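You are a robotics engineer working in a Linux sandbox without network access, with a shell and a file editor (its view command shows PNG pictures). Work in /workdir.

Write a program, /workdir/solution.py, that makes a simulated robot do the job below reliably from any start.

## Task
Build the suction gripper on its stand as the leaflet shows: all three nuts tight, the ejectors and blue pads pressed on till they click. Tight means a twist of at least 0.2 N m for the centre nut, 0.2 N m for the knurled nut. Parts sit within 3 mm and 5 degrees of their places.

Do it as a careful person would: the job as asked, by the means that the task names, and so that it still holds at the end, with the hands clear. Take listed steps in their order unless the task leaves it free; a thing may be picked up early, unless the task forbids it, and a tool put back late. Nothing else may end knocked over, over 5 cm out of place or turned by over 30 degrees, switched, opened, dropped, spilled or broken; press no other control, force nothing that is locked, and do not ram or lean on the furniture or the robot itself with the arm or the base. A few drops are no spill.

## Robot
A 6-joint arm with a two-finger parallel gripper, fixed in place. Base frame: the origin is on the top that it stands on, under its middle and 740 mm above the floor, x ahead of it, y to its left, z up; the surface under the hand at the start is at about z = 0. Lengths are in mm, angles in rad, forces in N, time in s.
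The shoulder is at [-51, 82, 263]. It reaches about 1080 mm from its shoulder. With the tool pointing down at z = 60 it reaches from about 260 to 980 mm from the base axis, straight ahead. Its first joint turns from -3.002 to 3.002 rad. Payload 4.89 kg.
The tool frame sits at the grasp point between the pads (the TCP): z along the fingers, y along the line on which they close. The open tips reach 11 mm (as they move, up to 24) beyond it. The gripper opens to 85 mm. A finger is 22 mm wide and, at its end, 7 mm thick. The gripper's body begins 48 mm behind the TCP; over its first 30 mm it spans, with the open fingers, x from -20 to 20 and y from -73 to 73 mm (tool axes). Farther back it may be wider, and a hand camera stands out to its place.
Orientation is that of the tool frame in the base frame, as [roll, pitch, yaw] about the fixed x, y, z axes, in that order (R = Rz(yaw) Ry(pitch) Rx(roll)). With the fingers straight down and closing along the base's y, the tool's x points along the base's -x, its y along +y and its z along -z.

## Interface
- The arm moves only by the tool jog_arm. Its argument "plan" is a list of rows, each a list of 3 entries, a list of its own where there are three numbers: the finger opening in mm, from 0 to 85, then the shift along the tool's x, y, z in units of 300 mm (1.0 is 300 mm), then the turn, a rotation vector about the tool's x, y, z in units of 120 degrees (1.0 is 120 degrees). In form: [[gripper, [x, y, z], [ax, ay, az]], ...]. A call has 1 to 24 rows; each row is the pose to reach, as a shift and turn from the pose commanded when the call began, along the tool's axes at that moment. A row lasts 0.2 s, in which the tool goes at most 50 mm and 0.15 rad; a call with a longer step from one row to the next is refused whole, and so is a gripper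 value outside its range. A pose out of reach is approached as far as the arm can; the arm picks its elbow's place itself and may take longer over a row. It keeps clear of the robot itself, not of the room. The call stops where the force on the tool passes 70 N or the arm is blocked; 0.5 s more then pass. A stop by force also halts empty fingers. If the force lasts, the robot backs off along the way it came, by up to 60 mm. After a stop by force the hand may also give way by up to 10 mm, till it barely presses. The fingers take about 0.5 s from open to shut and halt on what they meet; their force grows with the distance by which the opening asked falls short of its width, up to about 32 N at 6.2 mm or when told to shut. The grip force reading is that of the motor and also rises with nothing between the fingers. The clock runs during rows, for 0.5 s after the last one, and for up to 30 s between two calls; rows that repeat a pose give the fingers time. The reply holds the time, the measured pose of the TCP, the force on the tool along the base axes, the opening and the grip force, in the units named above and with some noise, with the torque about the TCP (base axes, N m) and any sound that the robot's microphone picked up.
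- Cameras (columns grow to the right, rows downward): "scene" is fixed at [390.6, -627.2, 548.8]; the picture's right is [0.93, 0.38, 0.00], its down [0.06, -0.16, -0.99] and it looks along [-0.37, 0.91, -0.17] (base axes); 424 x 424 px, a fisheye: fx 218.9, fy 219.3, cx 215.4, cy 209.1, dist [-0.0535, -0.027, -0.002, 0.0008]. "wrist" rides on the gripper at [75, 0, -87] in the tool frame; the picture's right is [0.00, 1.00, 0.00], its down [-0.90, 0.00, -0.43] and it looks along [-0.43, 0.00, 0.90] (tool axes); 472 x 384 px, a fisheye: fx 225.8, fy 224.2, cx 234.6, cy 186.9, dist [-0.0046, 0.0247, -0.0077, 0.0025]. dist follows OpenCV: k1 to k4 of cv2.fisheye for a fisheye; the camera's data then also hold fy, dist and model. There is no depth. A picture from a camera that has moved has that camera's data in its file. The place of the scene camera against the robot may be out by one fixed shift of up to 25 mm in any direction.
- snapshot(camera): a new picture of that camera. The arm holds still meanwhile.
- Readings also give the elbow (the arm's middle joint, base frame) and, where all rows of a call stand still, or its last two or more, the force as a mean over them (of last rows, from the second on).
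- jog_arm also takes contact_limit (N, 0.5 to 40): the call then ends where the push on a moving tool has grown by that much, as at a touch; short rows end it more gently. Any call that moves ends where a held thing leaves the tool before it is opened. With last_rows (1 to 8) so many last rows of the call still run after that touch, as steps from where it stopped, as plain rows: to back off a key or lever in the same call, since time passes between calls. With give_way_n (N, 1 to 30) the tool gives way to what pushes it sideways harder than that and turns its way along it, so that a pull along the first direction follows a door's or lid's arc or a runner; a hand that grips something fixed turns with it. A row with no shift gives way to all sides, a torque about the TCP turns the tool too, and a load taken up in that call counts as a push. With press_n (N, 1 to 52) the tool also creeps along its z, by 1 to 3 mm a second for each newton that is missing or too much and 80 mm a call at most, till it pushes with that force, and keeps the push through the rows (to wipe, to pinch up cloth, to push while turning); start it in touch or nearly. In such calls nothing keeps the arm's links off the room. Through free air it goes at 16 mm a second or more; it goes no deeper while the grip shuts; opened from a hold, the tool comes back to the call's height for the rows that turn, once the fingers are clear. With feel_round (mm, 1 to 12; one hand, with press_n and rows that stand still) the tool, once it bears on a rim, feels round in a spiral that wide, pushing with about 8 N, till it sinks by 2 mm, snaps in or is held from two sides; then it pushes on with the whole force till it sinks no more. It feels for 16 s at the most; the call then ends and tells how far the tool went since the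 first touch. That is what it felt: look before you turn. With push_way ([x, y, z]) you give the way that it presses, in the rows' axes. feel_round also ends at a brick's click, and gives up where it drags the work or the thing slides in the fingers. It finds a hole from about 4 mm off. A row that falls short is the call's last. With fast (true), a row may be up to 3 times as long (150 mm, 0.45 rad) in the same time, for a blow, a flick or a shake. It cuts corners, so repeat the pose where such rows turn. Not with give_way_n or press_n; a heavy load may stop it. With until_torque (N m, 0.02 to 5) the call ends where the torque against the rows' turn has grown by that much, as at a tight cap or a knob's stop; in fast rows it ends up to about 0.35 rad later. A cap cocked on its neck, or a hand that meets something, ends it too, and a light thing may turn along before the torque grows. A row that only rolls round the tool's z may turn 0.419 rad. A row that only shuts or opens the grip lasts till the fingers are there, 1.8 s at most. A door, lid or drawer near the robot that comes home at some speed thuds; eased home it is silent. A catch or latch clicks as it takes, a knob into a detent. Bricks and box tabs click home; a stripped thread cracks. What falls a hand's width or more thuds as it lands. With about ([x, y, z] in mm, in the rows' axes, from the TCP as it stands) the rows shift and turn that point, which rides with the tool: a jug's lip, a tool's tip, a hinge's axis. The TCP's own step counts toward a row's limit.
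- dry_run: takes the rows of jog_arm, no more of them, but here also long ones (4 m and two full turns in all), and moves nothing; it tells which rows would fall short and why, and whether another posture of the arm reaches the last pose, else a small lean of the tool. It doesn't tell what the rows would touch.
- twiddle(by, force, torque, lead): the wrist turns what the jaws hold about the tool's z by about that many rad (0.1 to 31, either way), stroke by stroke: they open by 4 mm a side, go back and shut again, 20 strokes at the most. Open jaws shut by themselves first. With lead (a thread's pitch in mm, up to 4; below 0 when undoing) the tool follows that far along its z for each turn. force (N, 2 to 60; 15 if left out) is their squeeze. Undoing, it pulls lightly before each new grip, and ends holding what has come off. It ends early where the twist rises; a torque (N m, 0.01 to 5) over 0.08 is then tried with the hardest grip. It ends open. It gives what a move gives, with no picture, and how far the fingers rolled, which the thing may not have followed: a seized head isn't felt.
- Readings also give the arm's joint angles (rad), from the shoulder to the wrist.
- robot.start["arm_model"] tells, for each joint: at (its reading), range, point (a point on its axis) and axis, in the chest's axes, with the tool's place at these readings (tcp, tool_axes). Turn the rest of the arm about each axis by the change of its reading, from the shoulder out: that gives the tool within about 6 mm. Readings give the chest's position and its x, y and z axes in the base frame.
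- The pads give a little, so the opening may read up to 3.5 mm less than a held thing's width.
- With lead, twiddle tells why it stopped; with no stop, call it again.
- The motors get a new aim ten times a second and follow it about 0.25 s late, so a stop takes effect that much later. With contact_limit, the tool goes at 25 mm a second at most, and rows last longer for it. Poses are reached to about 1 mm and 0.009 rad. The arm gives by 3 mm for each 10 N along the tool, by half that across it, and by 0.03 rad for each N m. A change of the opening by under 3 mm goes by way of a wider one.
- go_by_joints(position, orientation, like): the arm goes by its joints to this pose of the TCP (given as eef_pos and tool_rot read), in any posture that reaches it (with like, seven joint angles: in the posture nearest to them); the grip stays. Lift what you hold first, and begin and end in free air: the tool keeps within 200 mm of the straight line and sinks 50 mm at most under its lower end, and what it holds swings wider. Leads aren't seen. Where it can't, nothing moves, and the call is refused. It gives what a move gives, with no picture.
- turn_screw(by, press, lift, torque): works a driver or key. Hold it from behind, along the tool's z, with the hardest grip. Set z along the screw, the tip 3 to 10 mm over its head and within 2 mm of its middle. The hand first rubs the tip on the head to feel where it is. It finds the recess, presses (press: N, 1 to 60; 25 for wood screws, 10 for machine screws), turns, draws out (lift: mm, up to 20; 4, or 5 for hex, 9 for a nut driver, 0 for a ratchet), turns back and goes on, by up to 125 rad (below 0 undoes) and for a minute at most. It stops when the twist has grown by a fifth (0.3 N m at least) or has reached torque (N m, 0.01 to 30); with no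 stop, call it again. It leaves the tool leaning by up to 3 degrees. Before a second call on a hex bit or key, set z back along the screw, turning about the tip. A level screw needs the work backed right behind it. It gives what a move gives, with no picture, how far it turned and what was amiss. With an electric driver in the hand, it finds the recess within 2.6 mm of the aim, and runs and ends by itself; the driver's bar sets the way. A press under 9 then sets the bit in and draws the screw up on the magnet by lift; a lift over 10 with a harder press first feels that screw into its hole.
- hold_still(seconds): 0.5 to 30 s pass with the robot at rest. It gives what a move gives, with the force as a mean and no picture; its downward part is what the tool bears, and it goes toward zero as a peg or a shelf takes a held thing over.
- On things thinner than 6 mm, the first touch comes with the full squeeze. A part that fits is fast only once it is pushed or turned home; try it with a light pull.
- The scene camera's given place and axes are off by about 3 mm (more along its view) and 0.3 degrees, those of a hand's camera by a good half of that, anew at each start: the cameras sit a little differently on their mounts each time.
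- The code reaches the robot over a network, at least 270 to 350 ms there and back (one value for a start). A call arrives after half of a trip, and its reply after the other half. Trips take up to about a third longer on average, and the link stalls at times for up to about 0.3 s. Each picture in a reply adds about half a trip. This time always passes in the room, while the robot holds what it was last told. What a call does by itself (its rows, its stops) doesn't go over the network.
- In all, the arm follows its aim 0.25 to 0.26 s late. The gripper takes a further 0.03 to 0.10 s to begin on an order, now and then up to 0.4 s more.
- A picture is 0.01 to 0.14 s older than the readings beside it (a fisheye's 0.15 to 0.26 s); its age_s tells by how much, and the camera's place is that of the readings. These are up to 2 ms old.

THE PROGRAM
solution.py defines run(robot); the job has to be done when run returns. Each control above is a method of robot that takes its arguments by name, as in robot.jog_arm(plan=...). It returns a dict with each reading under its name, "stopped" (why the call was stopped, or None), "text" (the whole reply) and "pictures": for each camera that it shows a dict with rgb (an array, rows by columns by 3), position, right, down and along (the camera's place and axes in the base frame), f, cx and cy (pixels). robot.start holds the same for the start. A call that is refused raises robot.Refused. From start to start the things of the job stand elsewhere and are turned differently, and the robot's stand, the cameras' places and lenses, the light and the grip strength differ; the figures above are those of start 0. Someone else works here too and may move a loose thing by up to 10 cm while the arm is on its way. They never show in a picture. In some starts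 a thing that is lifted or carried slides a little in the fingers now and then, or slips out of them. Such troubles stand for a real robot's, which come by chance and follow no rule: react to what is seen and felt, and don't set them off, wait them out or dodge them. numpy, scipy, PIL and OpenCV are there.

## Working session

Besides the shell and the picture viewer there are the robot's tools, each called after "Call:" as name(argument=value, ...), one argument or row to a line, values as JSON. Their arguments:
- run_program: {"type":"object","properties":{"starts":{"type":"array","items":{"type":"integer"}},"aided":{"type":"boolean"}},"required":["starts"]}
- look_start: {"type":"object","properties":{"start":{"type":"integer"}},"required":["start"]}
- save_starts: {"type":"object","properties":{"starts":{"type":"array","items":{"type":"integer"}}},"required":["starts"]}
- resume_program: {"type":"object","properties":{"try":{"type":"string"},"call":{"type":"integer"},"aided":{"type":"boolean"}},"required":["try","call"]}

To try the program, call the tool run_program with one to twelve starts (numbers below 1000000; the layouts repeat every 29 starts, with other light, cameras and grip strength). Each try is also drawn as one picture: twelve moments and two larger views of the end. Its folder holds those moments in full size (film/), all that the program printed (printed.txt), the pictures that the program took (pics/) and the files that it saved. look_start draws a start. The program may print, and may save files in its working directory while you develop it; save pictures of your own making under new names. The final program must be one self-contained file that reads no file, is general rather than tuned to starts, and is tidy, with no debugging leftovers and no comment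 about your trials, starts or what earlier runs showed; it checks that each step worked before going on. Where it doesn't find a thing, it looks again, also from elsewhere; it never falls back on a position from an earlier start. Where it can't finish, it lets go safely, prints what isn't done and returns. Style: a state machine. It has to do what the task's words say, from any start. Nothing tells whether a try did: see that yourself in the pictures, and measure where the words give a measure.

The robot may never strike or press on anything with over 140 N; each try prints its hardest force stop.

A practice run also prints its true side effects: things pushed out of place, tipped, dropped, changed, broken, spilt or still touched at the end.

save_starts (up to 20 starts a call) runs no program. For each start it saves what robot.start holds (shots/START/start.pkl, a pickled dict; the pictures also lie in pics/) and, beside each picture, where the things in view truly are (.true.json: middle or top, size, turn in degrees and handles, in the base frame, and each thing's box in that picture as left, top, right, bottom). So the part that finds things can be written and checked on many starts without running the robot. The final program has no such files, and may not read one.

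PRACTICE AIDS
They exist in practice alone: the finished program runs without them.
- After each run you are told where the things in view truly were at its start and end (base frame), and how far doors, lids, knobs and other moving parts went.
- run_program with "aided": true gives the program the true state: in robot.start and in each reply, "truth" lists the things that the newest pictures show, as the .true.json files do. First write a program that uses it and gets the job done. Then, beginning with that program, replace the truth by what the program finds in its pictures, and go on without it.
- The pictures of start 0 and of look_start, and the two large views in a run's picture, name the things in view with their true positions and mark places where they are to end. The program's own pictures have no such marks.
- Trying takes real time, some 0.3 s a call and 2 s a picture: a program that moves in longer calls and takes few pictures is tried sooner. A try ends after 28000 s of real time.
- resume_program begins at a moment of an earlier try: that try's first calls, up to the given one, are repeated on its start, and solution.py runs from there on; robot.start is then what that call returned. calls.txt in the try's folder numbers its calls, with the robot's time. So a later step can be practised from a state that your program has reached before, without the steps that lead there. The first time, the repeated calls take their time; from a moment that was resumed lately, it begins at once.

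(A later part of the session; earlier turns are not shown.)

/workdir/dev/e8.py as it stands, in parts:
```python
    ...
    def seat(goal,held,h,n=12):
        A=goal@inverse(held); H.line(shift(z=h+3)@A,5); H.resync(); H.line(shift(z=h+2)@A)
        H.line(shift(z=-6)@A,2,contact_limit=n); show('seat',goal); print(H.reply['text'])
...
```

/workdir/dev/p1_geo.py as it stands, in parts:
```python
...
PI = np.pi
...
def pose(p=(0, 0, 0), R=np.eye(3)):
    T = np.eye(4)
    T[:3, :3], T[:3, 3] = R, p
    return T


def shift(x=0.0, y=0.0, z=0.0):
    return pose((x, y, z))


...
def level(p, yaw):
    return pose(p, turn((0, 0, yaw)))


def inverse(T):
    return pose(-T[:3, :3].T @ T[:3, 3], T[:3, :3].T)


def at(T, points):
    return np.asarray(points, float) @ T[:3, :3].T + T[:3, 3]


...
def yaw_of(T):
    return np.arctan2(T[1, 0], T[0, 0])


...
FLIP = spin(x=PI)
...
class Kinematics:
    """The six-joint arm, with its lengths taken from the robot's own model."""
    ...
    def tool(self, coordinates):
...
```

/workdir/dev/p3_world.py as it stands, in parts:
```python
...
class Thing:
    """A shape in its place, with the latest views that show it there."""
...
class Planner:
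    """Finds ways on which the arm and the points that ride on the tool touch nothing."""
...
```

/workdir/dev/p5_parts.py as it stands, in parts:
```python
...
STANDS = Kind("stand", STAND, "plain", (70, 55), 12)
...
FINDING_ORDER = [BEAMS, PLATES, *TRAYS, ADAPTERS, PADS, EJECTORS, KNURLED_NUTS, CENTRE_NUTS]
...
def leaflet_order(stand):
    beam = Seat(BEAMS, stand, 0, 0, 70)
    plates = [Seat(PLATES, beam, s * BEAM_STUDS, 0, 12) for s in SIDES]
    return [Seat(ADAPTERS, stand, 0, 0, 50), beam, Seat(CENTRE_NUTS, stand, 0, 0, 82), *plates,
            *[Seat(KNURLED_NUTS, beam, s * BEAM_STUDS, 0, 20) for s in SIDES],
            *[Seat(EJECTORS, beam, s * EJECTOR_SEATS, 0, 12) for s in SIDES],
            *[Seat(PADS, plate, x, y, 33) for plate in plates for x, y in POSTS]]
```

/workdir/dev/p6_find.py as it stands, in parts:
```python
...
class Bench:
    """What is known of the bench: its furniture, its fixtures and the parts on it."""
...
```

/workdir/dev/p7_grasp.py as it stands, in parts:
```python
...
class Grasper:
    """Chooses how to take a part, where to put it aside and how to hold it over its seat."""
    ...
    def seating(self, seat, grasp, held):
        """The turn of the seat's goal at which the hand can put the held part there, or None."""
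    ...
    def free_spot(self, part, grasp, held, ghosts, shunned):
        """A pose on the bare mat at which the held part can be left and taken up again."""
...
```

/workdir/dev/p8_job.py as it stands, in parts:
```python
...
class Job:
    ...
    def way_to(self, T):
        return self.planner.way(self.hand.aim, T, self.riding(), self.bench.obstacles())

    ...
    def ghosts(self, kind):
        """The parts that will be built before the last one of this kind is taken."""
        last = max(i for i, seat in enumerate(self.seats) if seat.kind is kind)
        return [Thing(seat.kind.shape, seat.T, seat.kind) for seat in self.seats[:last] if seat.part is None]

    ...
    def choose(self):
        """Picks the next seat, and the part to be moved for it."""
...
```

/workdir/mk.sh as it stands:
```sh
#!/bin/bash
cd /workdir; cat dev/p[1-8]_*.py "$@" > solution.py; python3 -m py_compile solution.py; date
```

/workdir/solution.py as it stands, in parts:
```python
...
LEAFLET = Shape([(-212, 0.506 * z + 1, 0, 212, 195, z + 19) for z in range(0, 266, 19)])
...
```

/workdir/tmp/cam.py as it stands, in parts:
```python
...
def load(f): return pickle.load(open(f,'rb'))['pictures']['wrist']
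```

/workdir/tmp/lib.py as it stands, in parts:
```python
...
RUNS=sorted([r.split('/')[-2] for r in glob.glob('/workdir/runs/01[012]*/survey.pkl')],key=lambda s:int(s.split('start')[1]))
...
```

```bash
cd /workdir && cat dev/p8_*.py
```

```text
# ------------------------------------------------------------------- the job

PITCH, TORQUE = 1.6, 0.38
SETBACKS = 14


class Setback(Exception):
    """Something didn't work as planned and has to be tried anew."""


class Job:
    """A state machine: each state is a method that returns the next one."""

    def __init__(self, robot):
        self.hand, self.arm = Hand(robot), Kinematics(robot.start)
        self.seats, self.seat = [], None
        self.part = self.grasp = self.held = None
        self.aside, self.hints, self.shunned = False, [], []
        self.searches = self.setbacks = 0

    def run(self):
        state = self.find_bench
        while state is not None:
            try:
                state = state()
            except (Setback, self.hand.robot.Refused) as setback:
                self.say(f"{state.__name__}: {setback}")
                state = self.after_setback(state)

    def say(self, text):
        print(f"{self.hand.reply['time_s']:7.1f} s  {text}")

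    def after_setback(self, state):
        counter = self.seat or self
        counter.setbacks += 1
        if state == self.finish:
            return None
        if counter.setbacks > SETBACKS:
            return self.finish
        return state if self.seat is None else self.recover

    # ---- moving and looking

    def riding(self):
        """Points that move with the tool."""
        openings = {round(self.hand.width), round(self.hand.opening)} if self.held is None else {round(self.grasp.width)}
        points = [gripper_points(opening)[::3] for opening in openings]
        return np.vstack(points + ([] if self.held is None else [at(self.held, self.part.shape.skin[::2])]))

    def way_to(self, T):
        return self.planner.way(self.hand.aim, T, self.riding(), self.bench.obstacles())

    def travel(self, T, way=None):
        way = way or self.way_to(T)
        if way is None:
            self.rise(50)
            way = self.way_to(T)
        if way is None:
            raise Setback("there is no free way")
        stop = self.hand.follow(way)
        self.check_hold()
        if stop:
            raise Setback(stop)

    def rise(self, distance):
        """Backs out, upward or along the tool, whichever has more room."""
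        start, points, things = self.hand.aim, self.riding(), self.bench.obstacles()
        inward = -unit((start[:3, 3] - self.arm.hub) * (1, 1, 0))
        best = (-np.inf, start)
        for bonus, way in ((1, -start[:3, 2]), (0, UP), (-2, unit(UP + inward)), (-2, unit(UP - inward))):
            rooms = [self.planner.rooms(shift(*f * distance * way) @ start, points, things) for f in (0.2, 0.5, 1)]
            if all(room is not None for room in rooms):
                score = bonus + sum(min(room.min(), 4) for room in rooms)
                best = max(best, (score, shift(*distance * way) @ start), key=lambda pair: pair[0])
        self.hand.line(best[1], 12)

    def look_at(self, target, distance, azimuth, slant=0.3):
        """A view of the target from about that side and slant, or None if there is none to be had."""
        sight = self.hand.mount[:3, 3] + distance * np.array([-np.sin(0.3), 0, np.cos(0.3)])
        wanted, options = heading(azimuth) * np.sin(slant) + UP * np.cos(slant), []
        for i, lean, side in itertools.product(range(-6, 6), (0, 0.2, -0.2, 0.4, -0.4, 0.6, -0.6), (0, 0.3, -0.3)):
            T = spin(z=azimuth + i * PI / 6) @ FLIP @ spin(y=lean) @ spin(x=side)
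            T = pose(target - T[:3, :3] @ sight, T[:3, :3])
            miss = np.linalg.norm(unit((T @ self.hand.mount)[:3, 3] - target) - wanted)
            options.append((3 * miss + 0.5 * abs(lean) + 0.7 * abs(side) + 0.03 * abs(i), len(options), T))
        points, things = self.riding(), self.bench.obstacles()
        for _, _, T in sorted(options):
            way = self.planner.free(T, points, things, TRAVEL_ROOM) and self.way_to(T)
            if way:
                self.travel(T, way)
                return self.hand.look()
        return None

    def look_round(self, target, distance, azimuths, slant=0.3):
        views = [self.look_at(target, distance, azimuth, slant) for azimuth in azimuths]
        return [view for view in views if view is not None]

    def sweep(self, turn_number):
        """Views of the whole working part of the mat; each sweep looks from other places."""
        mat, step = self.bench.mat, (0, 70, -70)[turn_number % 3]
        places = [(x + step, -40 + step / 2, -PI / 2) for x in (-420, -200, 20, 240, 440)] \
            + [(x + step, -240, PI / 2) for x in (440, 240, 20, -200, -420)]
        return [view for x, y, side in places for view in
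                self.look_round(at(mat, (x, y, 0)), 330, [yaw_of(mat) + side + step / 70], 0.3 + abs(step) / 300)]

    # ---- holding

    def check_hold(self):
        if self.held is not None and self.hand.width < self.grasp.width - 7:
            self.hints.insert(0, (self.hand.T @ self.held)[:3, 3] * (1, 1, 0))
            self.held = None
            raise Setback(f"the {self.part.kind.name} slipped out of the fingers")

    def measure_hold(self):
        """Measures the part in the fingers.  It is taken to have slid only where that fits clearly better."""
        self.check_hold()
        view, shape = self.hand.look(), self.part.shape
        T = view.tool @ self.held
        pivot = pose(middle_of(self.part.kind, T), view.tool[:3, :3])
        others = blockers(t for t in self.bench.things() if apart(t.T, T) < 200)
        kept, score = fit(shape, T, [view], others, (2, 0.5, 0.05, 0.003, 0.003, 0.03), pivot=pivot)
        tries = [(0, 0)] if score > 0.75 else [(0, 0), (4, 0), (8, 0), (0, 0.15), (0, -0.15), (4, 0.3), (4, -0.3)]
        slid, better = max((fit(shape, pivot @ shift(z=z) @ spin(y=tip) @ inverse(pivot) @ T, [view], others,
                                (5, 0.5, 5, 0.1 if self.part.kind.leans else 0.003, 0.1, 0.05), (7, 4, 2, 1.5), pivot)
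                            for z, tip in tries), key=lambda pair: pair[1])
        sunk = abs(gap(pivot, slid @ inverse(T) @ pivot)[2])
        if better > score + 0.07 or (better > score - 0.02 and sunk > (0.8 if self.part.kind.leans else 2.2)):
            kept, score = slid, better
        if score > 0.35:
            self.held = inverse(view.tool) @ kept
        return score

    def holds_square(self):
        """Whether the part sits in the fingers well enough to be put on."""
        slant = np.arccos(np.clip(-self.held[2, 2], -1, 1))
        off = np.linalg.norm(middle_of(self.part.kind, self.held)[:2])
        depth = tip_reach(self.grasp.width) - middle_of(self.part.kind, self.held)[2]
        screws = self.part.kind.joint == "screws"
        return self.grasp.square and slant < (0.06 if screws else 0.12) and (off < 2.0 or not screws) \
            and depth > self.part.kind.depths[-1] - 1.5

    def let_go(self, extra=9.0):
        self.held = None
        self.hand.grip(self.grasp.width + extra)

    def ghosts(self, kind):
        """The parts that will be built before the last one of this kind is taken."""
        last = max(i for i, seat in enumerate(self.seats) if seat.kind is kind)
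        return [Thing(seat.kind.shape, seat.T, seat.kind) for seat in self.seats[:last] if seat.part is None]

    # ---- states: getting to know the bench

    def find_bench(self):
        hand = self.hand
        self.planner = Planner(self.arm, hand.aim)
        views, here = [hand.first_view], self.arm.coordinates(hand.aim)
        rolls = wrap(here[5] + np.array([2.1, -2.1]) + 0.5 * self.setbacks)
        for roll in sorted(rolls, key=lambda r: abs(r - here[5])):
            hand.follow(self.planner.leg(self.arm.coordinates(hand.aim), np.r_[here[:5], np.clip(roll, -2.9, 2.9)]))
            views.append(hand.look())
        mat, score = find_mat(views)
        if score < 800:
            raise Setback("the mat isn't in sight")
        self.bench = Bench(mat)
        self.planner = Planner(self.arm, pose(at(mat, (0, -150, 250)), FLIP[:3, :3]))
        self.grasper = Grasper(self.planner, self.bench, hand)
        self.home = level(at(mat, (0, -170, 330)), yaw_of(mat) - PI / 2) @ FLIP
        self.travel(shift(z=max(0, hand.aim[2, 3] - 330)) @ self.home)
        self.leaflet = Thing(LEAFLET, find_leaflet(mat, [hand.look()])[0])
        self.bench.furniture.append(self.leaflet)
        return self.survey

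    def survey(self):
        bench, views = self.bench, self.sweep(self.setbacks)
        self.leaflet.T = find_leaflet(bench.mat, best_views(self.leaflet.T[:3, 3], views, 5) or views)[0]
        chart, tries = Chart(bench.mat, views, blockers(bench.furniture)), [(bench.mat, 0.0)]
        for _, seed in chart.patches(STANDS.paint, STANDS.height, STANDS.half, 6):
            tries += [bench.identify(STANDS, seed, [view]) for view in best_views(seed[:3, 3], views, 2)]
        T, score = max(tries, key=lambda pair: pair[1])
        if score < 0.4:
            raise Setback("the stand isn't in sight")
        target, yaw = at(T, 40 * UP), yaw_of(T)
        close = self.look_round(target, 215, yaw + PI / 2 * np.arange(4)) \
            + self.look_round(target, 225, yaw + np.array([-2.3, -0.8]), 0.75)
        self.hand.mount, T, share = calibrate(STAND, T, close + best_views(target, views, 4), self.hand.mount)
        if share < 0.65:
            raise Setback("the camera's views of the stand don't agree")
        for view in views:
            view.remount(self.hand.mount)
        bench.fixtures.append(Thing(STAND, T, STANDS))
        self.seats = leaflet_order(bench.fixtures[0])
        bench.detect(views + close)
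        bench.unknown = []
        self.say(f"found {len(bench.loose)} of {len(self.seats)} parts")
        return self.choose

    def search(self):
        """Looks for missing parts, first where they are likely to be."""
        if self.hints:
            place = self.hints.pop(0)
            side = np.arctan2(*(place - self.bench.fixtures[0].T[:3, 3])[1::-1])
            views = self.look_round(place + 10 * UP, 270, side + np.array([-0.9, 0.9]), 0.45)
        else:
            self.searches += 1
            if self.searches > 6:
                self.say(f"the {self.seat.kind.name} is nowhere to be seen")
                return self.finish
            stand = self.bench.fixtures[0].T
            views = self.sweep(self.searches)
            for i in range(4):
                views += self.look_round(stand[:3, 3], 300, [yaw_of(stand) + 0.8 + i * PI / 2], 0.9)
        if views:
            self.bench.detect(views)
        return self.choose

    # ---- states: fetching a part

    def choose(self):
        """Picks the next seat, and the part to be moved for it."""
        bench = self.bench
        self.seat = next((seat for seat in self.seats if not seat.done), None)
        if self.seat is None:
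            return self.finish
        if self.seat.part is not None:
            return self.fasten
        if not any(bench.missing(seat.kind) for seat in self.seats):
            self.hints = []
        parts = sorted((t for t in bench.loose if t.kind is self.seat.kind), key=lambda t: apart(t.T, self.seat.T))
        if self.hints or not parts:
            return self.search
        early = [t for t in bench.loose if self.would_be_covered(t)] if self.seat.kind.joint == "rests" else []
        for part in early + parts:
            if self.plan(part, part in early):
                return self.pick
        for part in parts:
            near = sorted((t for t in bench.loose if t is not part and apart(t.T, part.T) < 230),
                          key=lambda t: t.room(at(part.T, part.shape.skin)))
            if any(self.plan(other, True) for other in near[:4]):
                return self.pick
        self.forget(parts[0])
        raise Setback(f"the {self.seat.kind.name} can't be grasped")

    def would_be_covered(self, part):
        """Whether what is built before its turn would be in the way of the hand."""
        ghosts = self.ghosts(part.kind)
        if not any(ghost.room(at(shift(z=75 - part.T[2, 3]) @ part.T, part.shape.skin), 45) < 0
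                   for ghost in ghosts if ghost.kind.leans):
            return False
        things = self.bench.obstacles(self.bench.loose)
        return self.grasper.best(part, things + ghosts, limit=1.7) is None

    def plan(self, part, aside):
        grasp = self.grasper.best(part, self.bench.obstacles([part]), None if aside else self.seat, self.shunned)
        if grasp is not None:
            self.part, self.grasp, self.aside = part, grasp, aside
        return grasp is not None

    def forget(self, part):
        self.bench.loose.remove(part)
        self.hints.insert(0, part.T[:3, 3] * (1, 1, 0))

    def pick(self):
        hand, part, name = self.hand, self.part, self.part.kind.name
        for _ in range(3):
            before, hand.opening = part.T, self.grasp.opening
            self.travel(part.T @ self.grasp.tool @ shift(z=-self.grasp.back))
            if not self.bench.refresh(part, hand.look()):
                self.forget(part)
                raise Setback(f"the {name} isn't where it was")
            if part.kind.symmetry > 2 and max(tilt_of(before), tilt_of(part.T)) < 0.3:
                part.T = part.T @ spin(z=-gap(before, part.T)[5])
            step, others = gap(before, part.T), self.bench.obstacles([part])
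            if np.linalg.norm(step[:3]) < 6 and np.linalg.norm(step[3:]) < 0.15 \
                    and self.grasper.reachable(part, self.grasp, 0.0, others):
                break
            if not self.plan(part, self.aside):
                raise Setback(f"the {name} can't be grasped as it lies")
        else:
            raise Setback(f"the {name} can't be measured steadily")
        grasp = self.grasp
        T = part.T @ grasp.tool
        hand.settle(T @ shift(z=-min(grasp.back, 40)), 1.0 if part.kind.leans else 0.7)
        if hand.feel(T, 6):
            if apart(hand.T, T) > 2.5:
                self.shunned.append(T)
                hand.line(T @ shift(z=-grasp.back), 12)
                raise Setback(f"the fingers met something beside the {name}")
            hand.line(hand.aim @ shift(z=-0.8))
        error = gap(T, hand.T)
        hand.grip(0)
        if not -4.5 < hand.width - grasp.width < 2.5:
            self.shunned.append(T)
            hand.grip(max(grasp.opening, hand.width + 5))
            hand.line(hand.aim @ shift(z=-grasp.back), 12)
            raise Setback(f"the fingers didn't close on the {name}")
        self.bench.loose.remove(part)
        self.held = shift(-error[0], 0, -error[2]) @ inverse(grasp.tool)
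        if part.kind.leans:
            self.hints.append(part.T[:3, 3] * (1, 1, 0))
        start = hand.aim
        for step in grasp.way_out:
            if hand.feel(start @ step, 22):
                self.check_hold()
                raise Setback(f"the {name} is caught")
        self.measure_hold()
        return self.put_aside if self.aside or not self.holds_square() else self.put_on

    def put_aside(self):
        """Sets the part down where the hand can take it squarely when its turn comes."""
        hand, part = self.hand, self.part
        spot = self.grasper.free_spot(part, self.grasp, self.held, self.ghosts(part.kind), self.shunned)
        if spot is None:
            spot = part.T
        self.travel(shift(z=40) @ spot @ inverse(self.held))
        self.measure_hold()
        T = spot @ inverse(self.held)
        hand.line(shift(z=25) @ T, 12)
        touched = hand.feel(shift(z=-5) @ T, 3 + 2 * part.kind.leans)
        self.check_hold()
        if touched and hand.T[2, 3] - T[2, 3] > 7 and spot is not part.T:
            self.shunned.append(spot)
            hand.line(shift(z=45) @ T, 12)
            raise Setback("something lies on the free spot")
        part.T, part.views = shift(*(hand.T - T)[:2, 3]) @ spot, []
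        self.let_go(12)
        self.bench.loose.append(part)
        hand.line(hand.aim @ shift(z=-55), 15)
        if not self.bench.refresh(part, hand.look()):
            self.forget(part)
        self.say(f"put the {part.kind.name} aside")
        return self.choose

    # ---- states: putting a part on

    def put_on(self):
        hand, kind = self.hand, self.seat.kind
        goal = self.grasper.seating(self.seat, self.grasp, self.held)
        if goal is None:
            return self.put_aside
        self.travel(shift(z=kind.entry + 24) @ goal @ inverse(self.held))
        self.measure_hold()
        if not self.holds_square():
            return self.put_aside
        hand.snapped = False
        hand.settle(shift(z=kind.entry + 4) @ goal @ inverse(self.held), 0.5)
        if not self.lower(goal):
            hand.press(1, 2)
            hand.line(shift(z=kind.entry + 24 - gap(goal, hand.T @ self.held)[2]) @ hand.aim, 8)
            self.check_hold()
            if self.seat.base in self.seats:
                self.aside = self.seat.setbacks % 3 == 2
            raise Setback(f"the {kind.name} didn't go on")
        if kind.joint == "snaps":
            for force in (18, 26, 34):
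                if not hand.snapped:
                    hand.press(force, 5)
        hand.press(2, 2)
        self.seat.part = self.part
        self.part.T = goal @ spin(z=-gap(self.seat.goal, goal)[5])
        self.bench.built.append(self.part)
        if kind.joint == "screws":
            self.held = None
            hand.twiddle(2 * PI, lead=PITCH, torque=TORQUE)
            hand.opening = hand.width
        else:
            self.let_go()
        hand.line(shift(z=55) @ hand.aim, 15)
        return self.fasten

    def lower(self, goal):
        """Works the held part down over its pins; tells whether it went on."""
        hand, kind = self.hand, self.seat.kind
        enough = {"rests": 1.3, "screws": kind.entry - 1.0, "snaps": 4.5}[kind.joint]
        force = 10 if kind.joint == "rests" else 6
        height, stalls = np.inf, 0
        while stalls < 4:
            if stalls % 2:
                hand.press(force, 2, feel_round=3)
            else:
                hand.press(force, 8 if kind.joint == "rests" else 5)
            self.check_hold()
            before, off = height, gap(goal, hand.T @ self.held)
            height = off[2]
            if np.linalg.norm(off[:2]) > 4.5 or height < -5:
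                return False
            if height < enough:
                return True
            if height > before - 1.0:
                self.measure_hold()
                stalls += 1
                if gap(goal, hand.T @ self.held)[2] < enough:
                    return True
        return False

    def fasten(self):
        """Checks the part in its seat, and tightens it or presses it home till it is fast."""
        seat, kind = self.seat, self.seat.kind
        height = self.height_in_seat()
        if height is None:
            self.bench.built.remove(seat.part)
            seat.part = None
            self.hints.insert(0, seat.goal[:3, 3] * (1, 1, 0))
            raise Setback(f"the {kind.name} isn't in its seat")
        if kind.joint == "screws":
            self.tighten(height)
            self.measure_built()
        elif kind.joint == "snaps" and not self.hand.snapped or height > 2.0:
            self.push_home(height)
        seat.done, self.shunned = True, []
        self.say(f"the {kind.name} is on")
        return self.choose

    def height_in_seat(self):
        """How high the part stands over its seat, or None if it isn't on its pins."""
        seat, kind = self.seat, self.seat.kind
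        others, pivot = self.bench.around(seat.goal, kind, [seat.part]), seat.goal
        play = (0.4, 0.4, 6, 0.003, 0.003, 0.02)
        for attempt in range(3):
            view = self.hand.look() if attempt == 0 else \
                self.look_at(at(seat.goal, 15 * UP), 200, yaw_of(seat.goal) + (attempt - 1.5) * PI, 0.6)
            if view is not None:
                T, score = max((fit(kind.shape, seat.goal @ shift(z=z), [view], others, play, (4, 2, 1.5), pivot)
                                for z in np.arange(0, min(kind.entry, 20) + 1, 4)), key=lambda pair: pair[1])
                off = gap(seat.goal, T)
                if score > 0.45 and np.linalg.norm(off[:2]) < 2.5:
                    return off[2]
        return None

    def over_seat(self, width, tips):
        """The tool's pose with the tips at that height over the seat, turned as near to the present one as it can be."""
        seat = self.seat
        poses = [seat.goal @ spin(z=i * PI / 6) @ shift(z=tips + tip_reach(width)) @ FLIP for i in range(12)]
        points, things = gripper_points(round(width) + 10, 2.0), self.bench.obstacles([seat.part])
        poses = [T for T in poses if self.planner.free(shift(z=3) @ T, points, things, 1.0)]
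        if not poses:
            raise Setback(f"there is no room over the {seat.kind.name}")
        return min(poses, key=lambda T: np.linalg.norm(gap(self.hand.aim, T)[3:]))

    def tighten(self, height):
        hand, kind = self.hand, self.seat.kind
        width = kind.faces[0][1]
        for _ in range(6):
            T = self.over_seat(width, max(height, 0) + 3.5)
            hand.opening = width + 10
            self.travel(shift(z=40) @ T)
            hand.settle(shift(z=20) @ T, 0.6)
            if hand.feel(T, 6):
                hand.line(shift(z=55) @ T, 15)
                raise Setback(f"the fingers met something beside the {kind.name}")
            reply = hand.twiddle(31, lead=PITCH, torque=TORQUE)
            hand.opening = hand.width
            hand.line(shift(z=55) @ hand.aim, 15)
            height = self.height_in_seat()
            if height is None:
                raise Setback(f"the {kind.name} came off")
            if "torque asked for" in (reply["stopped"] or "") and height < 1.5:
                return
        raise Setback(f"the {kind.name} doesn't come tight")

    def push_home(self, height):
        """Presses on the part with the shut fingers."""
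        hand, kind = self.hand, self.seat.kind
        top = kind.shape.skin[:, 2].max()
        T = self.over_seat(0, top + max(height, 0) + 3)
        hand.opening = 0.0
        self.travel(shift(z=25) @ T)
        hand.settle(T, 0.8)
        for force in (12, 24, 36):
            hand.press(force, 5)
        hand.press(2, 2)
        hand.line(shift(z=45) @ hand.aim, 15)
        hand.grip(60)
        height = self.height_in_seat()
        if height is None or height > 1.5:
            raise Setback(f"the {kind.name} doesn't go home")

    def measure_built(self):
        """Measures the part that the last nut has fixed: its holes leave it a little play."""
        seat = min((s for s in self.seats if s.kind.leans and s.done),
                   key=lambda s: np.linalg.norm(middle_of(s.kind, s.T) - self.seat.goal[:3, 3]))
        part, (half_x, half_y) = seat.part, seat.kind.half
        views = []
        for s in SIDES:
            end = at(part.T, (0.6 * s * half_x * (half_x > half_y), 0.5 * s * half_y * (half_y > half_x), 15))
            views += self.look_round(end, 175, [yaw_of(part.T) + s * PI / 2 * (half_y > half_x) + (s < 0) * PI * (half_x > half_y)])
        T, score = fit(part.shape, part.T, views, self.bench.around(part.T, part.kind, [part]), (1, 1, 0.3, 0.003, 0.003, 0.02))
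        if score > 0.5:
            part.T = T

    # ---- states: trouble and the end

    def recover(self):
        """Gets the hand clear, and goes on with the part in it if there is one."""
        points, things = self.riding(), self.bench.obstacles()
        if not self.planner.free(self.hand.aim, points, things, TRAVEL_ROOM) or not self.hand.sure:
            self.rise(35)
        self.check_hold()
        if self.held is None:
            return self.choose
        self.measure_hold()
        return self.put_aside if self.aside or not self.holds_square() else self.put_on

    def finish(self):
        left = [seat.kind.name for seat in self.seats if not seat.done]
        print("the gripper is built" if self.seats and not left else "not done: " + (", ".join(left) or "everything"))
        if self.held is not None:
            self.put_aside()
        if self.seats:
            self.travel(self.home)
        return None


def run(robot):
    Job(robot).run()
```

View /workdir/start0/pics/000_scene.png

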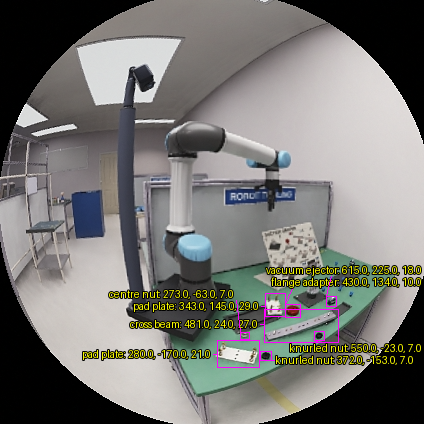

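View /workdir/start0/pics/000_wrist.png

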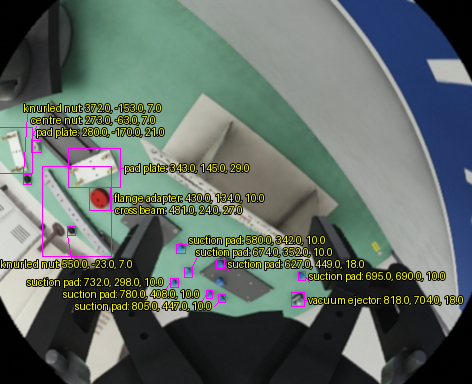

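```bash
cd /workdir && cat > tmp/gp.py <<'EOF'
exec(open('/workdir/tmp/lib.py').read())
import time,types
W=pickle.load(open('/workdir/tmp/worlds.pkl','rb'))
KIND={k.name:k for k in FINDING_ORDER+[STANDS]}
def make(w):
    J=Job.__new__(Job); J.arm=Kinematics(w['start']); b=J.bench=Bench(w['M']); b.unknown=[]
    b.furniture.append(Thing(LEAFLET,w['L']))
    for n,T in w['things']:
        k=KIND[n]; (b.loose if k.faces else b.fixtures).append(Thing(k.shape,T,k))
    J.planner=Planner(J.arm,pose(at(b.mat,(0,-150,250)),FLIP[:3,:3]))
    home=level(at(b.mat,(0,-170,330)),yaw_of(b.mat)-PI/2)@FLIP
    J.hand=types.SimpleNamespace(mount=NOM,aim=home,width=85,opening=85,reply={'joint angles':[0]*7,'time_s':0})
    J.grasper=Grasper(J.planner,b,J.hand); J.seats=leaflet_order(b.fixtures[0]); J.hints=[];J.shunned=[];J.held=None;J.searches=0
    return J
def sim(r):
    J=make(W[r]); b=J.bench; H=J.hand; out=[]; t0=time.process_time(); n=0
    def go(T,tag):
        way=J.way_to(T)
        if way is None: out.append('NOWAY '+tag)
        H.aim=T; return len(way or [])
    rows=0
    while n<45:
        n+=1; t=time.process_time()
        try: st=J.choose()
        except Setback as e:
            out.append('SETBACK '+str(e)); J.hints=[]; s=J.seat; s.done=True; s.part=Thing(s.kind.shape,s.T,s.kind); b.built.append(s.part); continue
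        if st==J.finish: break
        if st==J.search:
            out.append('missing '+J.seat.kind.name); s=J.seat; s.done=True; s.part=Thing(s.kind.shape,s.T,s.kind); b.built.append(s.part); continue
        g,p=J.grasp,J.part; T=p.T@g.tool; H.opening=H.width=g.opening
        rows+=go(T@shift(z=-g.back),'pick '+p.kind.name); b.loose.remove(p); J.held=inverse(g.tool); H.aim=T@g.way_out[-1]
        tag=f"{p.kind.name[:5]}{g.cost:.1f}"
        if J.aside or not g.square:
            spot=J.grasper.free_spot(p,g,J.held,J.ghosts(p.kind),[])
            if spot is None: out.append('NOSPOT '+tag); spot=p.T
            rows+=go(shift(z=40)@spot@g.tool,'aside'); p.T=spot; b.loose.append(p); H.aim=spot@g.tool@shift(z=-55)
            out.append(('EARLY ' if J.aside else 'regrasp ')+tag)
        else:
            goal=J.grasper.seating(J.seat,g,J.held); s=J.seat
            rows+=go(shift(z=s.kind.entry+24)@goal@g.tool,'seat '+p.kind.name); s.done=True; s.part=p; p.T=s.goal; b.built.append(p); H.aim=shift(z=55)@goal@g.tool
            if g.cost>1: out.append(tag)
        J.held=None
        if time.process_time()-t>6: out.append('slow%.0f'%(time.process_time()-t))
    print(r,'cpu %.0f'%(time.process_time()-t0),'rows',rows,out,flush=True)
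if __name__=='__main__':
    import multiprocessing as mp
    rs=[r for r in RUNS if r in W and (len(sys.argv)<2 or r.split('start')[1] in sys.argv[1:])]
    with mp.Pool(2) as p: p.map(sim,rs,1)
EOF
OMP_NUM_THREADS=1 timeout 550 python3 tmp/gp.py 7 9 12 27
```

```text
011_start9 cpu 47 rows 443 ['EARLY pad p0.9', 'slow7', 'EARLY pad0.0', 'slow8', 'EARLY pad0.0', 'slow7', 'EARLY pad0.7', 'EARLY knurl0.0']
011_start7 cpu 91 rows 470 ['EARLY pad p5.3', 'slow16', 'EARLY pad0.0', 'slow8', 'EARLY pad1.8', 'slow7', 'EARLY pad0.0', 'EARLY eject0.1', 'EARLY knurl0.0', 'regrasp pad3.3', 'slow23', 'regrasp pad3.3']
011_start12 cpu 65 rows 420 ['EARLY pad p0.0', 'slow9', 'EARLY pad0.0', 'slow10', 'EARLY pad0.0', 'slow9', 'EARLY pad0.0', 'EARLY knurl0.0', 'regrasp eject3.3', 'regrasp pad4.2']
012_start27 cpu 66 rows 414 ['EARLY pad p0.0', 'EARLY pad0.0', 'regrasp pad3.3', 'slow38']
```

```bash
cd /workdir && ./mk.sh dev/dbg.py && (OMP_NUM_THREADS=1 nohup python3 tmp/gp.py > tmp/gp.out 2>&1 &) ; sleep 1; echo ok
```

```text
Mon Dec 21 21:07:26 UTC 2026
ok
```

Call:
run_program(
  starts=[27,12],
)

```text
start 27: the program ran to its end; ended at 872 s after 419 calls; force stops 0; side effects: none; picture: runs/017_start27/film.png
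truly, at the start (base frame, mm): flange adapter middle [174.0, 374.0, 10.0], turned 161.0 degrees; cross beam middle [444.0, 414.0, 33.0], turned -78.0 degrees; pad plate middle [298.0, 340.0, 21.0], turned -75.0 degrees; pad plate middle [463.0, 184.0, 21.0], turned 92.0 degrees; centre nut middle [397.0, 365.0, 7.0], turned -45.0 degrees; knurled nut middle [367.0, 175.0, 7.0], turned 58.0 degrees; knurled nut middle [336.0, 102.0, 7.0], turned -33.0 degrees; vacuum ejector middle [367.0, 471.0, 18.0], turned 96.0 degrees; vacuum ejector middle [391.0, 745.0, 18.0], turned -126.0 degrees; suction pad middle [388.0, 672.0, 10.0], turned -91.0 degrees; suction pad middle [297.0, 718.0, 18.0], turned -89.0 degrees; suction pad middle [445.0, 722.0, 10.0], turned 145.0 degrees; suction pad middle [487.0, 810.0, 10.0], turned -162.0 degrees; suction pad middle [172.0, 543.0, 10.0], turned 89.0 degrees; suction pad middle [363.0, 583.0, 10.0], turned -107.0 degrees
truly, at the end (base frame, mm): flange adapter middle [274.0, 500.0, 60.0], turned 90.0 degrees; cross beam middle [274.0, 500.0, 87.0], turned -90.0 degrees; pad plate middle [394.0, 61.0, 21.0], turned -31.0 degrees; pad plate middle [463.0, 184.0, 21.0], turned 92.0 degrees; centre nut middle [326.0, 317.0, 7.0], turned -84.0 degrees; knurled nut middle [367.0, 175.0, 7.0], turned 58.0 degrees; knurled nut middle [336.0, 102.0, 7.0], turned -33.0 degrees; vacuum ejector middle [367.0, 471.0, 18.0], turned 96.0 degrees; vacuum ejector middle [391.0, 745.0, 18.0], turned -126.0 degrees; suction pad middle [136.0, 807.0, 10.0], turned 121.0 degrees; suction pad middle [388.0, 672.0, 10.0], turned -91.0 degrees; suction pad middle [256.0, 763.0, 18.0], turned 33.0 degrees; suction pad middle [297.0, 718.0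, 18.0], turned -89.0 degrees; suction pad middle [445.0, 722.0, 10.0], turned 145.0 degrees; suction pad middle [487.0, 810.0, 10.0], turned -162.0 degrees; suction pad middle [172.0, 543.0, 10.0], turned 89.0 degrees
   91.1 s  found 17 of 17 parts
  141.4 s  put_aside: the pad plate slipped out of the fingers
  180.3 s  put the pad aside
  223.6 s  the flange adapter is on
  259.6 s  the cross beam is on
  290.9 s  put the centre nut aside
  315.4 s  put the centre nut aside
  341.3 s  put_aside: the centre nut slipped out of the fingers
  448.1 s  put the centre nut aside
  551.0 s  put the centre nut aside
  629.6 s  pick: the centre nut isn't where it was
  784.8 s  pick: the centre nut isn't where it was
  861.8 s  pick: the centre nut isn't where it was
  868.9 s  the centre nut is nowhere to be seen
not done: centre nut, pad plate, pad plate, knurled nut, knurled nut, ejector, ejector, pad, pad, pad, pad, pad, pad, pad, pad

start 12: the program ran to its end; ended at 1269 s after 635 calls; force stops 0; side effects: none; picture: runs/017_start12/film.png
truly, at the start (base frame, mm): flange adapter middle [307.0, -185.0, 10.0], turned 20.0 degrees; cross beam middle [669.0, 109.0, 33.0], turned 45.0 degrees; pad plate middle [388.0, 191.0, 21.0], turned 134.0 degrees; pad plate middle [449.0, 23.0, 23.0], turned 122.0 degrees; centre nut middle [639.0, 175.0, 7.0], turned 64.0 degrees; knurled nut middle [433.0, 142.0, 7.0], turned -72.0 degrees; knurled nut middle [433.0, -104.0, 7.0], turned -33.0 degrees; vacuum ejector middle [825.0, 349.0, 18.0], turned 79.0 degrees; vacuum ejector middle [903.0, 406.0, 18.0], turned 70.0 degrees; suction pad middle [537.0, 91.0, 10.0], turned -149.0 degrees; suction pad middle [908.0, 479.0, 10.0], turned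 -163.0 degrees; suction pad middle [894.0, 320.0, 10.0], turned -71.0 degrees; suction pad middle [783.0, 315.0, 10.0], turned 146.0 degrees; suction pad middle [478.0, 310.0, 10.0], turned 113.0 degrees; suction pad middle [831.0, 206.0, 10.0], turned 132.0 degrees; suction pad middle [566.0, 377.0, 10.0], turned 119.0 degrees
truly, at the end (base frame, mm): flange adapter middle [549.0, 229.0, 60.0], turned 45.0 degrees; cross beam middle [548.0, 229.0, 87.0], turned 45.0 degrees; pad plate middle [634.0, 316.0, 103.0], turned 45.0 degrees; pad plate middle [462.0, 143.0, 103.0], turned 45.0 degrees; centre nut middle [549.0, 229.0, 89.0], turned -76.0 degrees; knurled nut middle [392.0, 244.0, 7.0], turned -75.0 degrees; knurled nut middle [413.0, -61.0, 7.0], turned -58.0 degrees; vacuum ejector middle [825.0, 349.0, 18.0], turned 79.0 degrees; vacuum ejector middle [903.0, 406.0, 18.0], turned 70.0 degrees; suction pad middle [549.0, 82.0, 10.0], turned -144.0 degrees; suction pad middle [908.0, 479.0, 10.0], turned -163.0 degrees; suction pad middle [894.0, 320.0, 10.0], turned -71.0 degrees; suction pad middle [783.0, 315.0, 10.0], turned 146.0 degrees; suction pad middle [478.0, 310.0, 10.0], turned 113.0 degrees; suction pad middle [831.0, 206.0, 10.0], turned 132.0 degrees; suction pad middle [592.0, 125.0, 10.0], turned -128.0 degrees
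   90.5 s  found 17 of 17 parts
  143.7 s  put the pad plate aside
  179.3 s  put the pad aside
  204.7 s  put the pad aside
  232.0 s  put the pad aside
  258.2 s  put the knurled nut aside
  300.0 s  the flange adapter is on
  331.1 s  the cross beam is on
  354.4 s  put the centre nut aside
  376.5 s  put the centre nut aside
  397.1 s  put the centre nut aside
  418.6 s  put the centre nut aside
  442.8 s  put the centre nut aside
  463.1 s  put the centre nut aside
  666.4 s  the centre nut is on
  707.5 s  the pad plate is on
  736.8 s  the pad plate is on
  765.0 s  put the knurled nut aside
  790.7 s  put the knurled nut aside
  820.3 s  put the knurled nut aside
  849.0 s  put the knurled nut aside
  877.1 s  put the knurled nut aside
  903.5 s  put the knurled nut aside
  932.0 s  put the knurled nut aside
  949.2 s  pick: the knurled nut slipped out of the fingers
  992.1 s  put the knurled nut aside
 1014.4 s  put_aside: the knurled nut slipped out of the fingers
 1015.5 s  search: stopped in row 1: the held thing left the tool; the commanded pose is now the measured one
 1050.6 s  put the knurled nut aside
 1075.3 s  put the knurled nut aside
 1096.2 s  put the knurled nut aside
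 1119.7 s  put the knurled nut aside
 1141.2 s  put the knurled nut aside
 1165.0 s  put the knurled nut aside
 1189.4 s  put the knurled nut aside
 1222.4 s  put the knurled nut aside
 1227.9 s  pick: out of reach
 1231.0 s  pick: out of reach
 1234.1 s  pick: out of reach
 1237.2 s  pick: out of reach
 1240.7 s  pick: out of reach
 1244.1 s  pick: out of reach
 1247.2 s  pick: out of reach
 1250.4 s  pick: out of reach
 1253.4 s  pick: out of reach
 1256.5 s  pick: out of reach
 1259.5 s  pick: out of reach
 1262.8 s  pick: out of reach
not done: knurled nut, knurled nut, ejector, ejector, pad, pad, pad, pad, pad, pad, pad, pad
```

```bash
cd /workdir && cut -c1-220 runs/017_start27/log.txt | head -150
```

```text
    4.0     look 0
   12.4     look 1
   16.5     look 2
   26.2     look 3
   28.9     look 4
   36.0     look 5
   38.7     look 6
   42.0     look 7
   51.2     look 8
   54.6     look 9
   57.5     look 10
   60.2     look 11
   63.0     look 12
   72.8     look 13
   76.6     look 14
   80.6     look 15
   84.5     look 16
   87.9     look 17
   91.1     look 18
   91.1 SAY found 17 of 17 parts
   91.1 mount [ 70.72  -0.06 -85.92] stand [273.7  500.22   1.62] 90.05144524389438 ['stand', 'plate rack', 'pad tray', 'beam rest']
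   91.1 plan pad plate [297.79 339.9    1.61] tilt 0 aside True ('cost 0.0 sq 1 open 68 back 48 worldlean 0', 'tip', array([ 0. , -0. ,  1.5])) cpu 0.5
  127.3     look 19
  127.3   refresh True [-0.05 -0.07 -0.13  0.34  0.08 -0.01]
  130.3   settle [-0.01  0.03  0.45  0.04  0.06 -0.02] 3.0 s
  132.7   feel [0.71 0.53 0.06]
  134.5   grip 0 56.1 [-0.18  0.08  0.65]
  136.4   feel [-0.48  0.31  0.15]
  136.4     look 20
  136.4   hold q 0.79 change [ 1.61  0.25 -1.1   0.18  0.28 -0.05] mid [-2.4  -0.19 18.31] w 56.1
  141.4     reply ['stopped in row 12: the held thing left the tool; the commanded pose is now the measured one']
  141.4 SAY put_aside: the pad plate slipped out of the fingers
  145.1     look 21
  149.2     look 22
  149.2   detect 2 [('pad plate', array([392.78,  61.14,   1.13]), 0)]
  149.2 plan pad [362.36 583.05   0.86] tilt 0 aside True ('cost 0.0 sq 1 open 32 back 48 worldlean 0', 'tip', array([0., 0., 6.])) cpu 1.5
  159.2     look 23
  159.2   refresh True [ 0.58 -1.07 -0.09 -0.   -0.   -0.  ]
  162.1   settle [ 0.12 -0.26  0.91  0.09 -0.17  0.03] 2.9 s
  164.8   feel [-0.15 -0.33  0.31]
  166.1   grip 0 19.6 [0.14 0.21 0.03]
  168.0   feel [ 0.05 -0.79  0.21]
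  168.0     look 24
  168.0   hold q 0.85 change [ 2.57  0.04 -2.11 -0.02 -2.18  0.24] mid [-1.78 -0.03 17.02] w 19.6
  172.7     look 25
  172.7   hold q 0.71 change [ 0.03  0.09 -0.    0.    0.02 -0.  ] mid [-1.81 -0.13 17.02] w 19.6
  177.3   feel touched [-0.83 -0.66 -3.6 ]
  180.3     look 26
  180.3   refresh True [-0.93  1.19  0.04 -0.   -0.    0.  ]
  180.3 SAY put the pad aside
  180.3 plan flange adapter [173.29 374.66   0.62] tilt 0 aside False ('cost 0.0 sq 1 open 68 back 48 worldlean 0', 'tip', array([ 0., -0.,  4.])) cpu 0.7
  185.6     look 27
  185.6   refresh True [-0.57 -0.63 -0.43  0.   -0.   -0.37]
  190.7   settle [-0.21 -0.42  0.17 -0.09 -0.11  0.14] 5.1 s
  193.1   feel [-0.43 -0.39 -0.03]
  194.9   grip 0 55.6 [ 0.07 -0.31  0.57]
  196.7   feel [ 0.32 -0.18  0.57]
  196.7     look 28
  196.7   hold q 0.90 change [ 0.47  0.17 -0.02  0.01 -0.32  0.28] mid [ 0.04 -0.16 13.94] w 55.6
  200.5     look 29
  200.5   hold q 0.86 change [ 0.1   0.07 -0.03 -0.06 -0.2   0.17] mid [-0.02 -0.25 13.96] w 55.6
  209.1   settle [-0.15  0.47 -0.02  0.02  0.12  0.16] 8.6 s
  211.6   press 10 {} off [-0.19 -0.92 30.52] tilt 0.1 yaw -0.2 F [-0.87  0.42  2.77]
  214.1   press 10 {} off [-0.19 -1.02 30.52] tilt 0.1 yaw -0.2 F [-1.7   0.87  8.74]
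  214.1     look 30
  214.1   hold q 0.81 change [-0.04 -0.13 -0.03 -0.02 -0.21 -0.08] mid [ 0.07 -0.13 13.99] w 55.6
  219.5     reply ['the tool went since the first touch: [0.6, -0.4, -32.0]', 'stopped in row 2: it sank and bears again, or is held from two sides; the commanded pose is now the measured o']
  219.5   press 10 {'feel_round': 3} off [-0.25 -1.51 -1.41] tilt 0.5 yaw 0.2 F [-0.32  1.6   2.95]
  220.7   press 2 {} off [-0.25 -1.51 -1.41] tilt 0.5 yaw 0.2 F [-0.3  -0.04  0.39]
  223.6     look 31
  223.6   height -1.608907024007145
  223.6 SAY the flange adapter is on
  223.6 plan cross beam [443.46 416.47  16.07] tilt 6 aside False ('cost 0.2 sq 1 open 52 back 48 worldlean 6', 'tip', array([0., 0., 2.])) cpu 0.5
  229.2     look 32
  229.2   refresh True [ 0.27 -0.12  0.18 -0.09  0.27 -0.06]
  232.0   settle [ 0.08 -0.07 -0.11  0.21 -0.23 -0.16] 2.8 s
  234.6   feel [ 0.24 -0.69  0.52]
  236.4   grip 0 39.9 [-0.53 -0.65  0.67]
  238.2   feel [ 0.1  -0.41 -0.17]
  238.2     look 33
  238.2   hold q 0.99 change [ 0.57  0.14  0.01 -0.04 -0.22 -0.15] mid [-0.73 -0.15 17.95] w 39.9
  241.3     look 34
  241.3   hold q 1.00 change [ 0.04  0.01  0.01 -0.03 -0.05 -0.  ] mid [-0.76 -0.18 17.94] w 39.9
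  250.0   settle [-0.12 -0.75  0.05 -0.02  0.1   0.1 ] 8.7 s
  252.5   press 10 {} off [ 0.43 -0.44  5.54] tilt 0.2 yaw -0.1 F [ 0.43 -0.09 -3.64]
  254.9   press 10 {} off [ 0.53 -0.19 -1.16] tilt 0.3 yaw -0.1 F [-0.99  1.12  3.59]
  256.2   press 2 {} off [ 0.53 -0.29 -1.16] tilt 0.3 yaw -0.2 F [0.21 0.62 0.76]
  259.6     look 35
  259.6   height -0.4901693779286944
  259.6 SAY the cross beam is on
  259.6 plan centre nut [396.13 365.14   0.14] tilt 0 aside False ('cost 0.0 sq 1 open 40 back 48 worldlean 0', 'tip', array([0. , 0. , 2.2])) cpu 0.9
  263.9     look 36
  263.9   refresh True [ 0.47 -0.98 -0.05  0.   -0.   -0.  ]
  273.5   settle [-0.85 -0.53 -0.28 -0.21  0.23 -0.01] 9.6 s
  275.9   feel [-0.35 -0.58  0.32]
  277.4   grip 0 25.6 [-0.06  0.09 -0.04]
  279.2   feel [-0.35 -0.58  0.22]
  279.2     look 37
  279.2   hold q 0.68 change [ 1.63  0.12 -4.08  0.04  8.83  0.45] mid [-4.72 -0.08 22.02] w 25.6
  283.5     look 38
  283.5   hold q 0.67 change [-0.81 -0.    3.03 -0.01 -6.91 -0.19] mid [-1.59 -0.09 19.32] w 25.6
  287.9   feel touched [-0.11 -0.29 -4.12]
  290.9     look 39
  290.9   refresh True [-0.57  1.75  0.23 -0.   -0.    0.01]
  290.9 SAY put the centre nut aside
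  290.9 plan centre nut [399.74 353.44   0.15] tilt 0 aside False ('cost 0.0 sq 1 open 40 back 48 worldlean 0', 'tip', array([ 0. , -0. ,  2.2])) cpu 0.5
  294.4     look 40
  294.4   refresh True [-0.82  0.11 -0.22  0.   -0.   -0.01]
  299.4   settle [-0.31 -0.46 -0.15 -0.03 -0.   -0.08] 5.0 s
  301.9   feel [-0.4  -0.51  0.35]
  303.2   grip 0 27.0 [-0.15 -0.4   0.33]
  305.0   feel [-0.   -0.39 -0.05]
  305.0     look 41
  305.0   hold q 0.57 change [ 2.78  0.02 -5.02  0.51  7.89 -2.54] mid [-5.57  0.   22.84] w 27.0
  308.0     look 42
  308.0   hold q 0.47 change [-1.58  0.16  4.11  0.01 -6.8  -0.02] mid [-1.75 -0.16 19.08] w 27.0
  312.4   feel touched [-0.63 -0.56 -4.08]
  315.4     look 43
  315.4   refresh True [ 1.    1.32 -0.19  0.   -0.   -0.01]
  315.4 SAY put the centre nut aside
  315.4 plan centre nut [399.19 354.28  -0.26] tilt 0 aside False ('cost 0.0 sq 1 open 40 back 48 worldlean 0', 'tip', array([ 0. , -0. ,  2.2])) cpu 1.1
  318.3     look 44
  318.3   refresh True [ 0.04  0.19 -0.01 -0.   -0.   -0.  ]
  328.0   settle [-0.4  -0.38  0.25  0.09  0.11  0.07] 9.7 s
  330.6   feel [-0.55 -0.13  0.15]
  331.8   grip 0 27.4 [ 0.23 -0.17  0.22]
  333.7   feel [-0.36 -0.25  0.15]
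  333.7     look 45
  333.7   hold q 0.60 change [ 2.12  0.   -5.6   0.21  7.99 -1.58] mid [-4.91 -0.   23.72] w 27.7
  336.6     look 46
  336.6   hold q 0.10 change [0. 0. 0. 0. 0. 0.] mid [-4.91 -0.   23.72] w 26.7
  338.4     reply ['stopped in row 1: the held thing left the tool; the commanded pose is now the measured one']
  341.3   feel [-0.11 -0.07 -0.01]
  341.3 SAY put_aside: the centre nut slipped out of the fingers
  345.3     look 47
  349.4     look 48
  349.4   detect 2 []
  359.0     look 49
  361.6     look 50
  371.8     look 51
  374.5     look 52
  385.5     look 53
  389.4     look 54
  391.7     look 55
  394.6     look 56
  397.4     look 57
  400.4     look 58
  407.3     look 59
  411.7     look 60
  416.7     look 61
```

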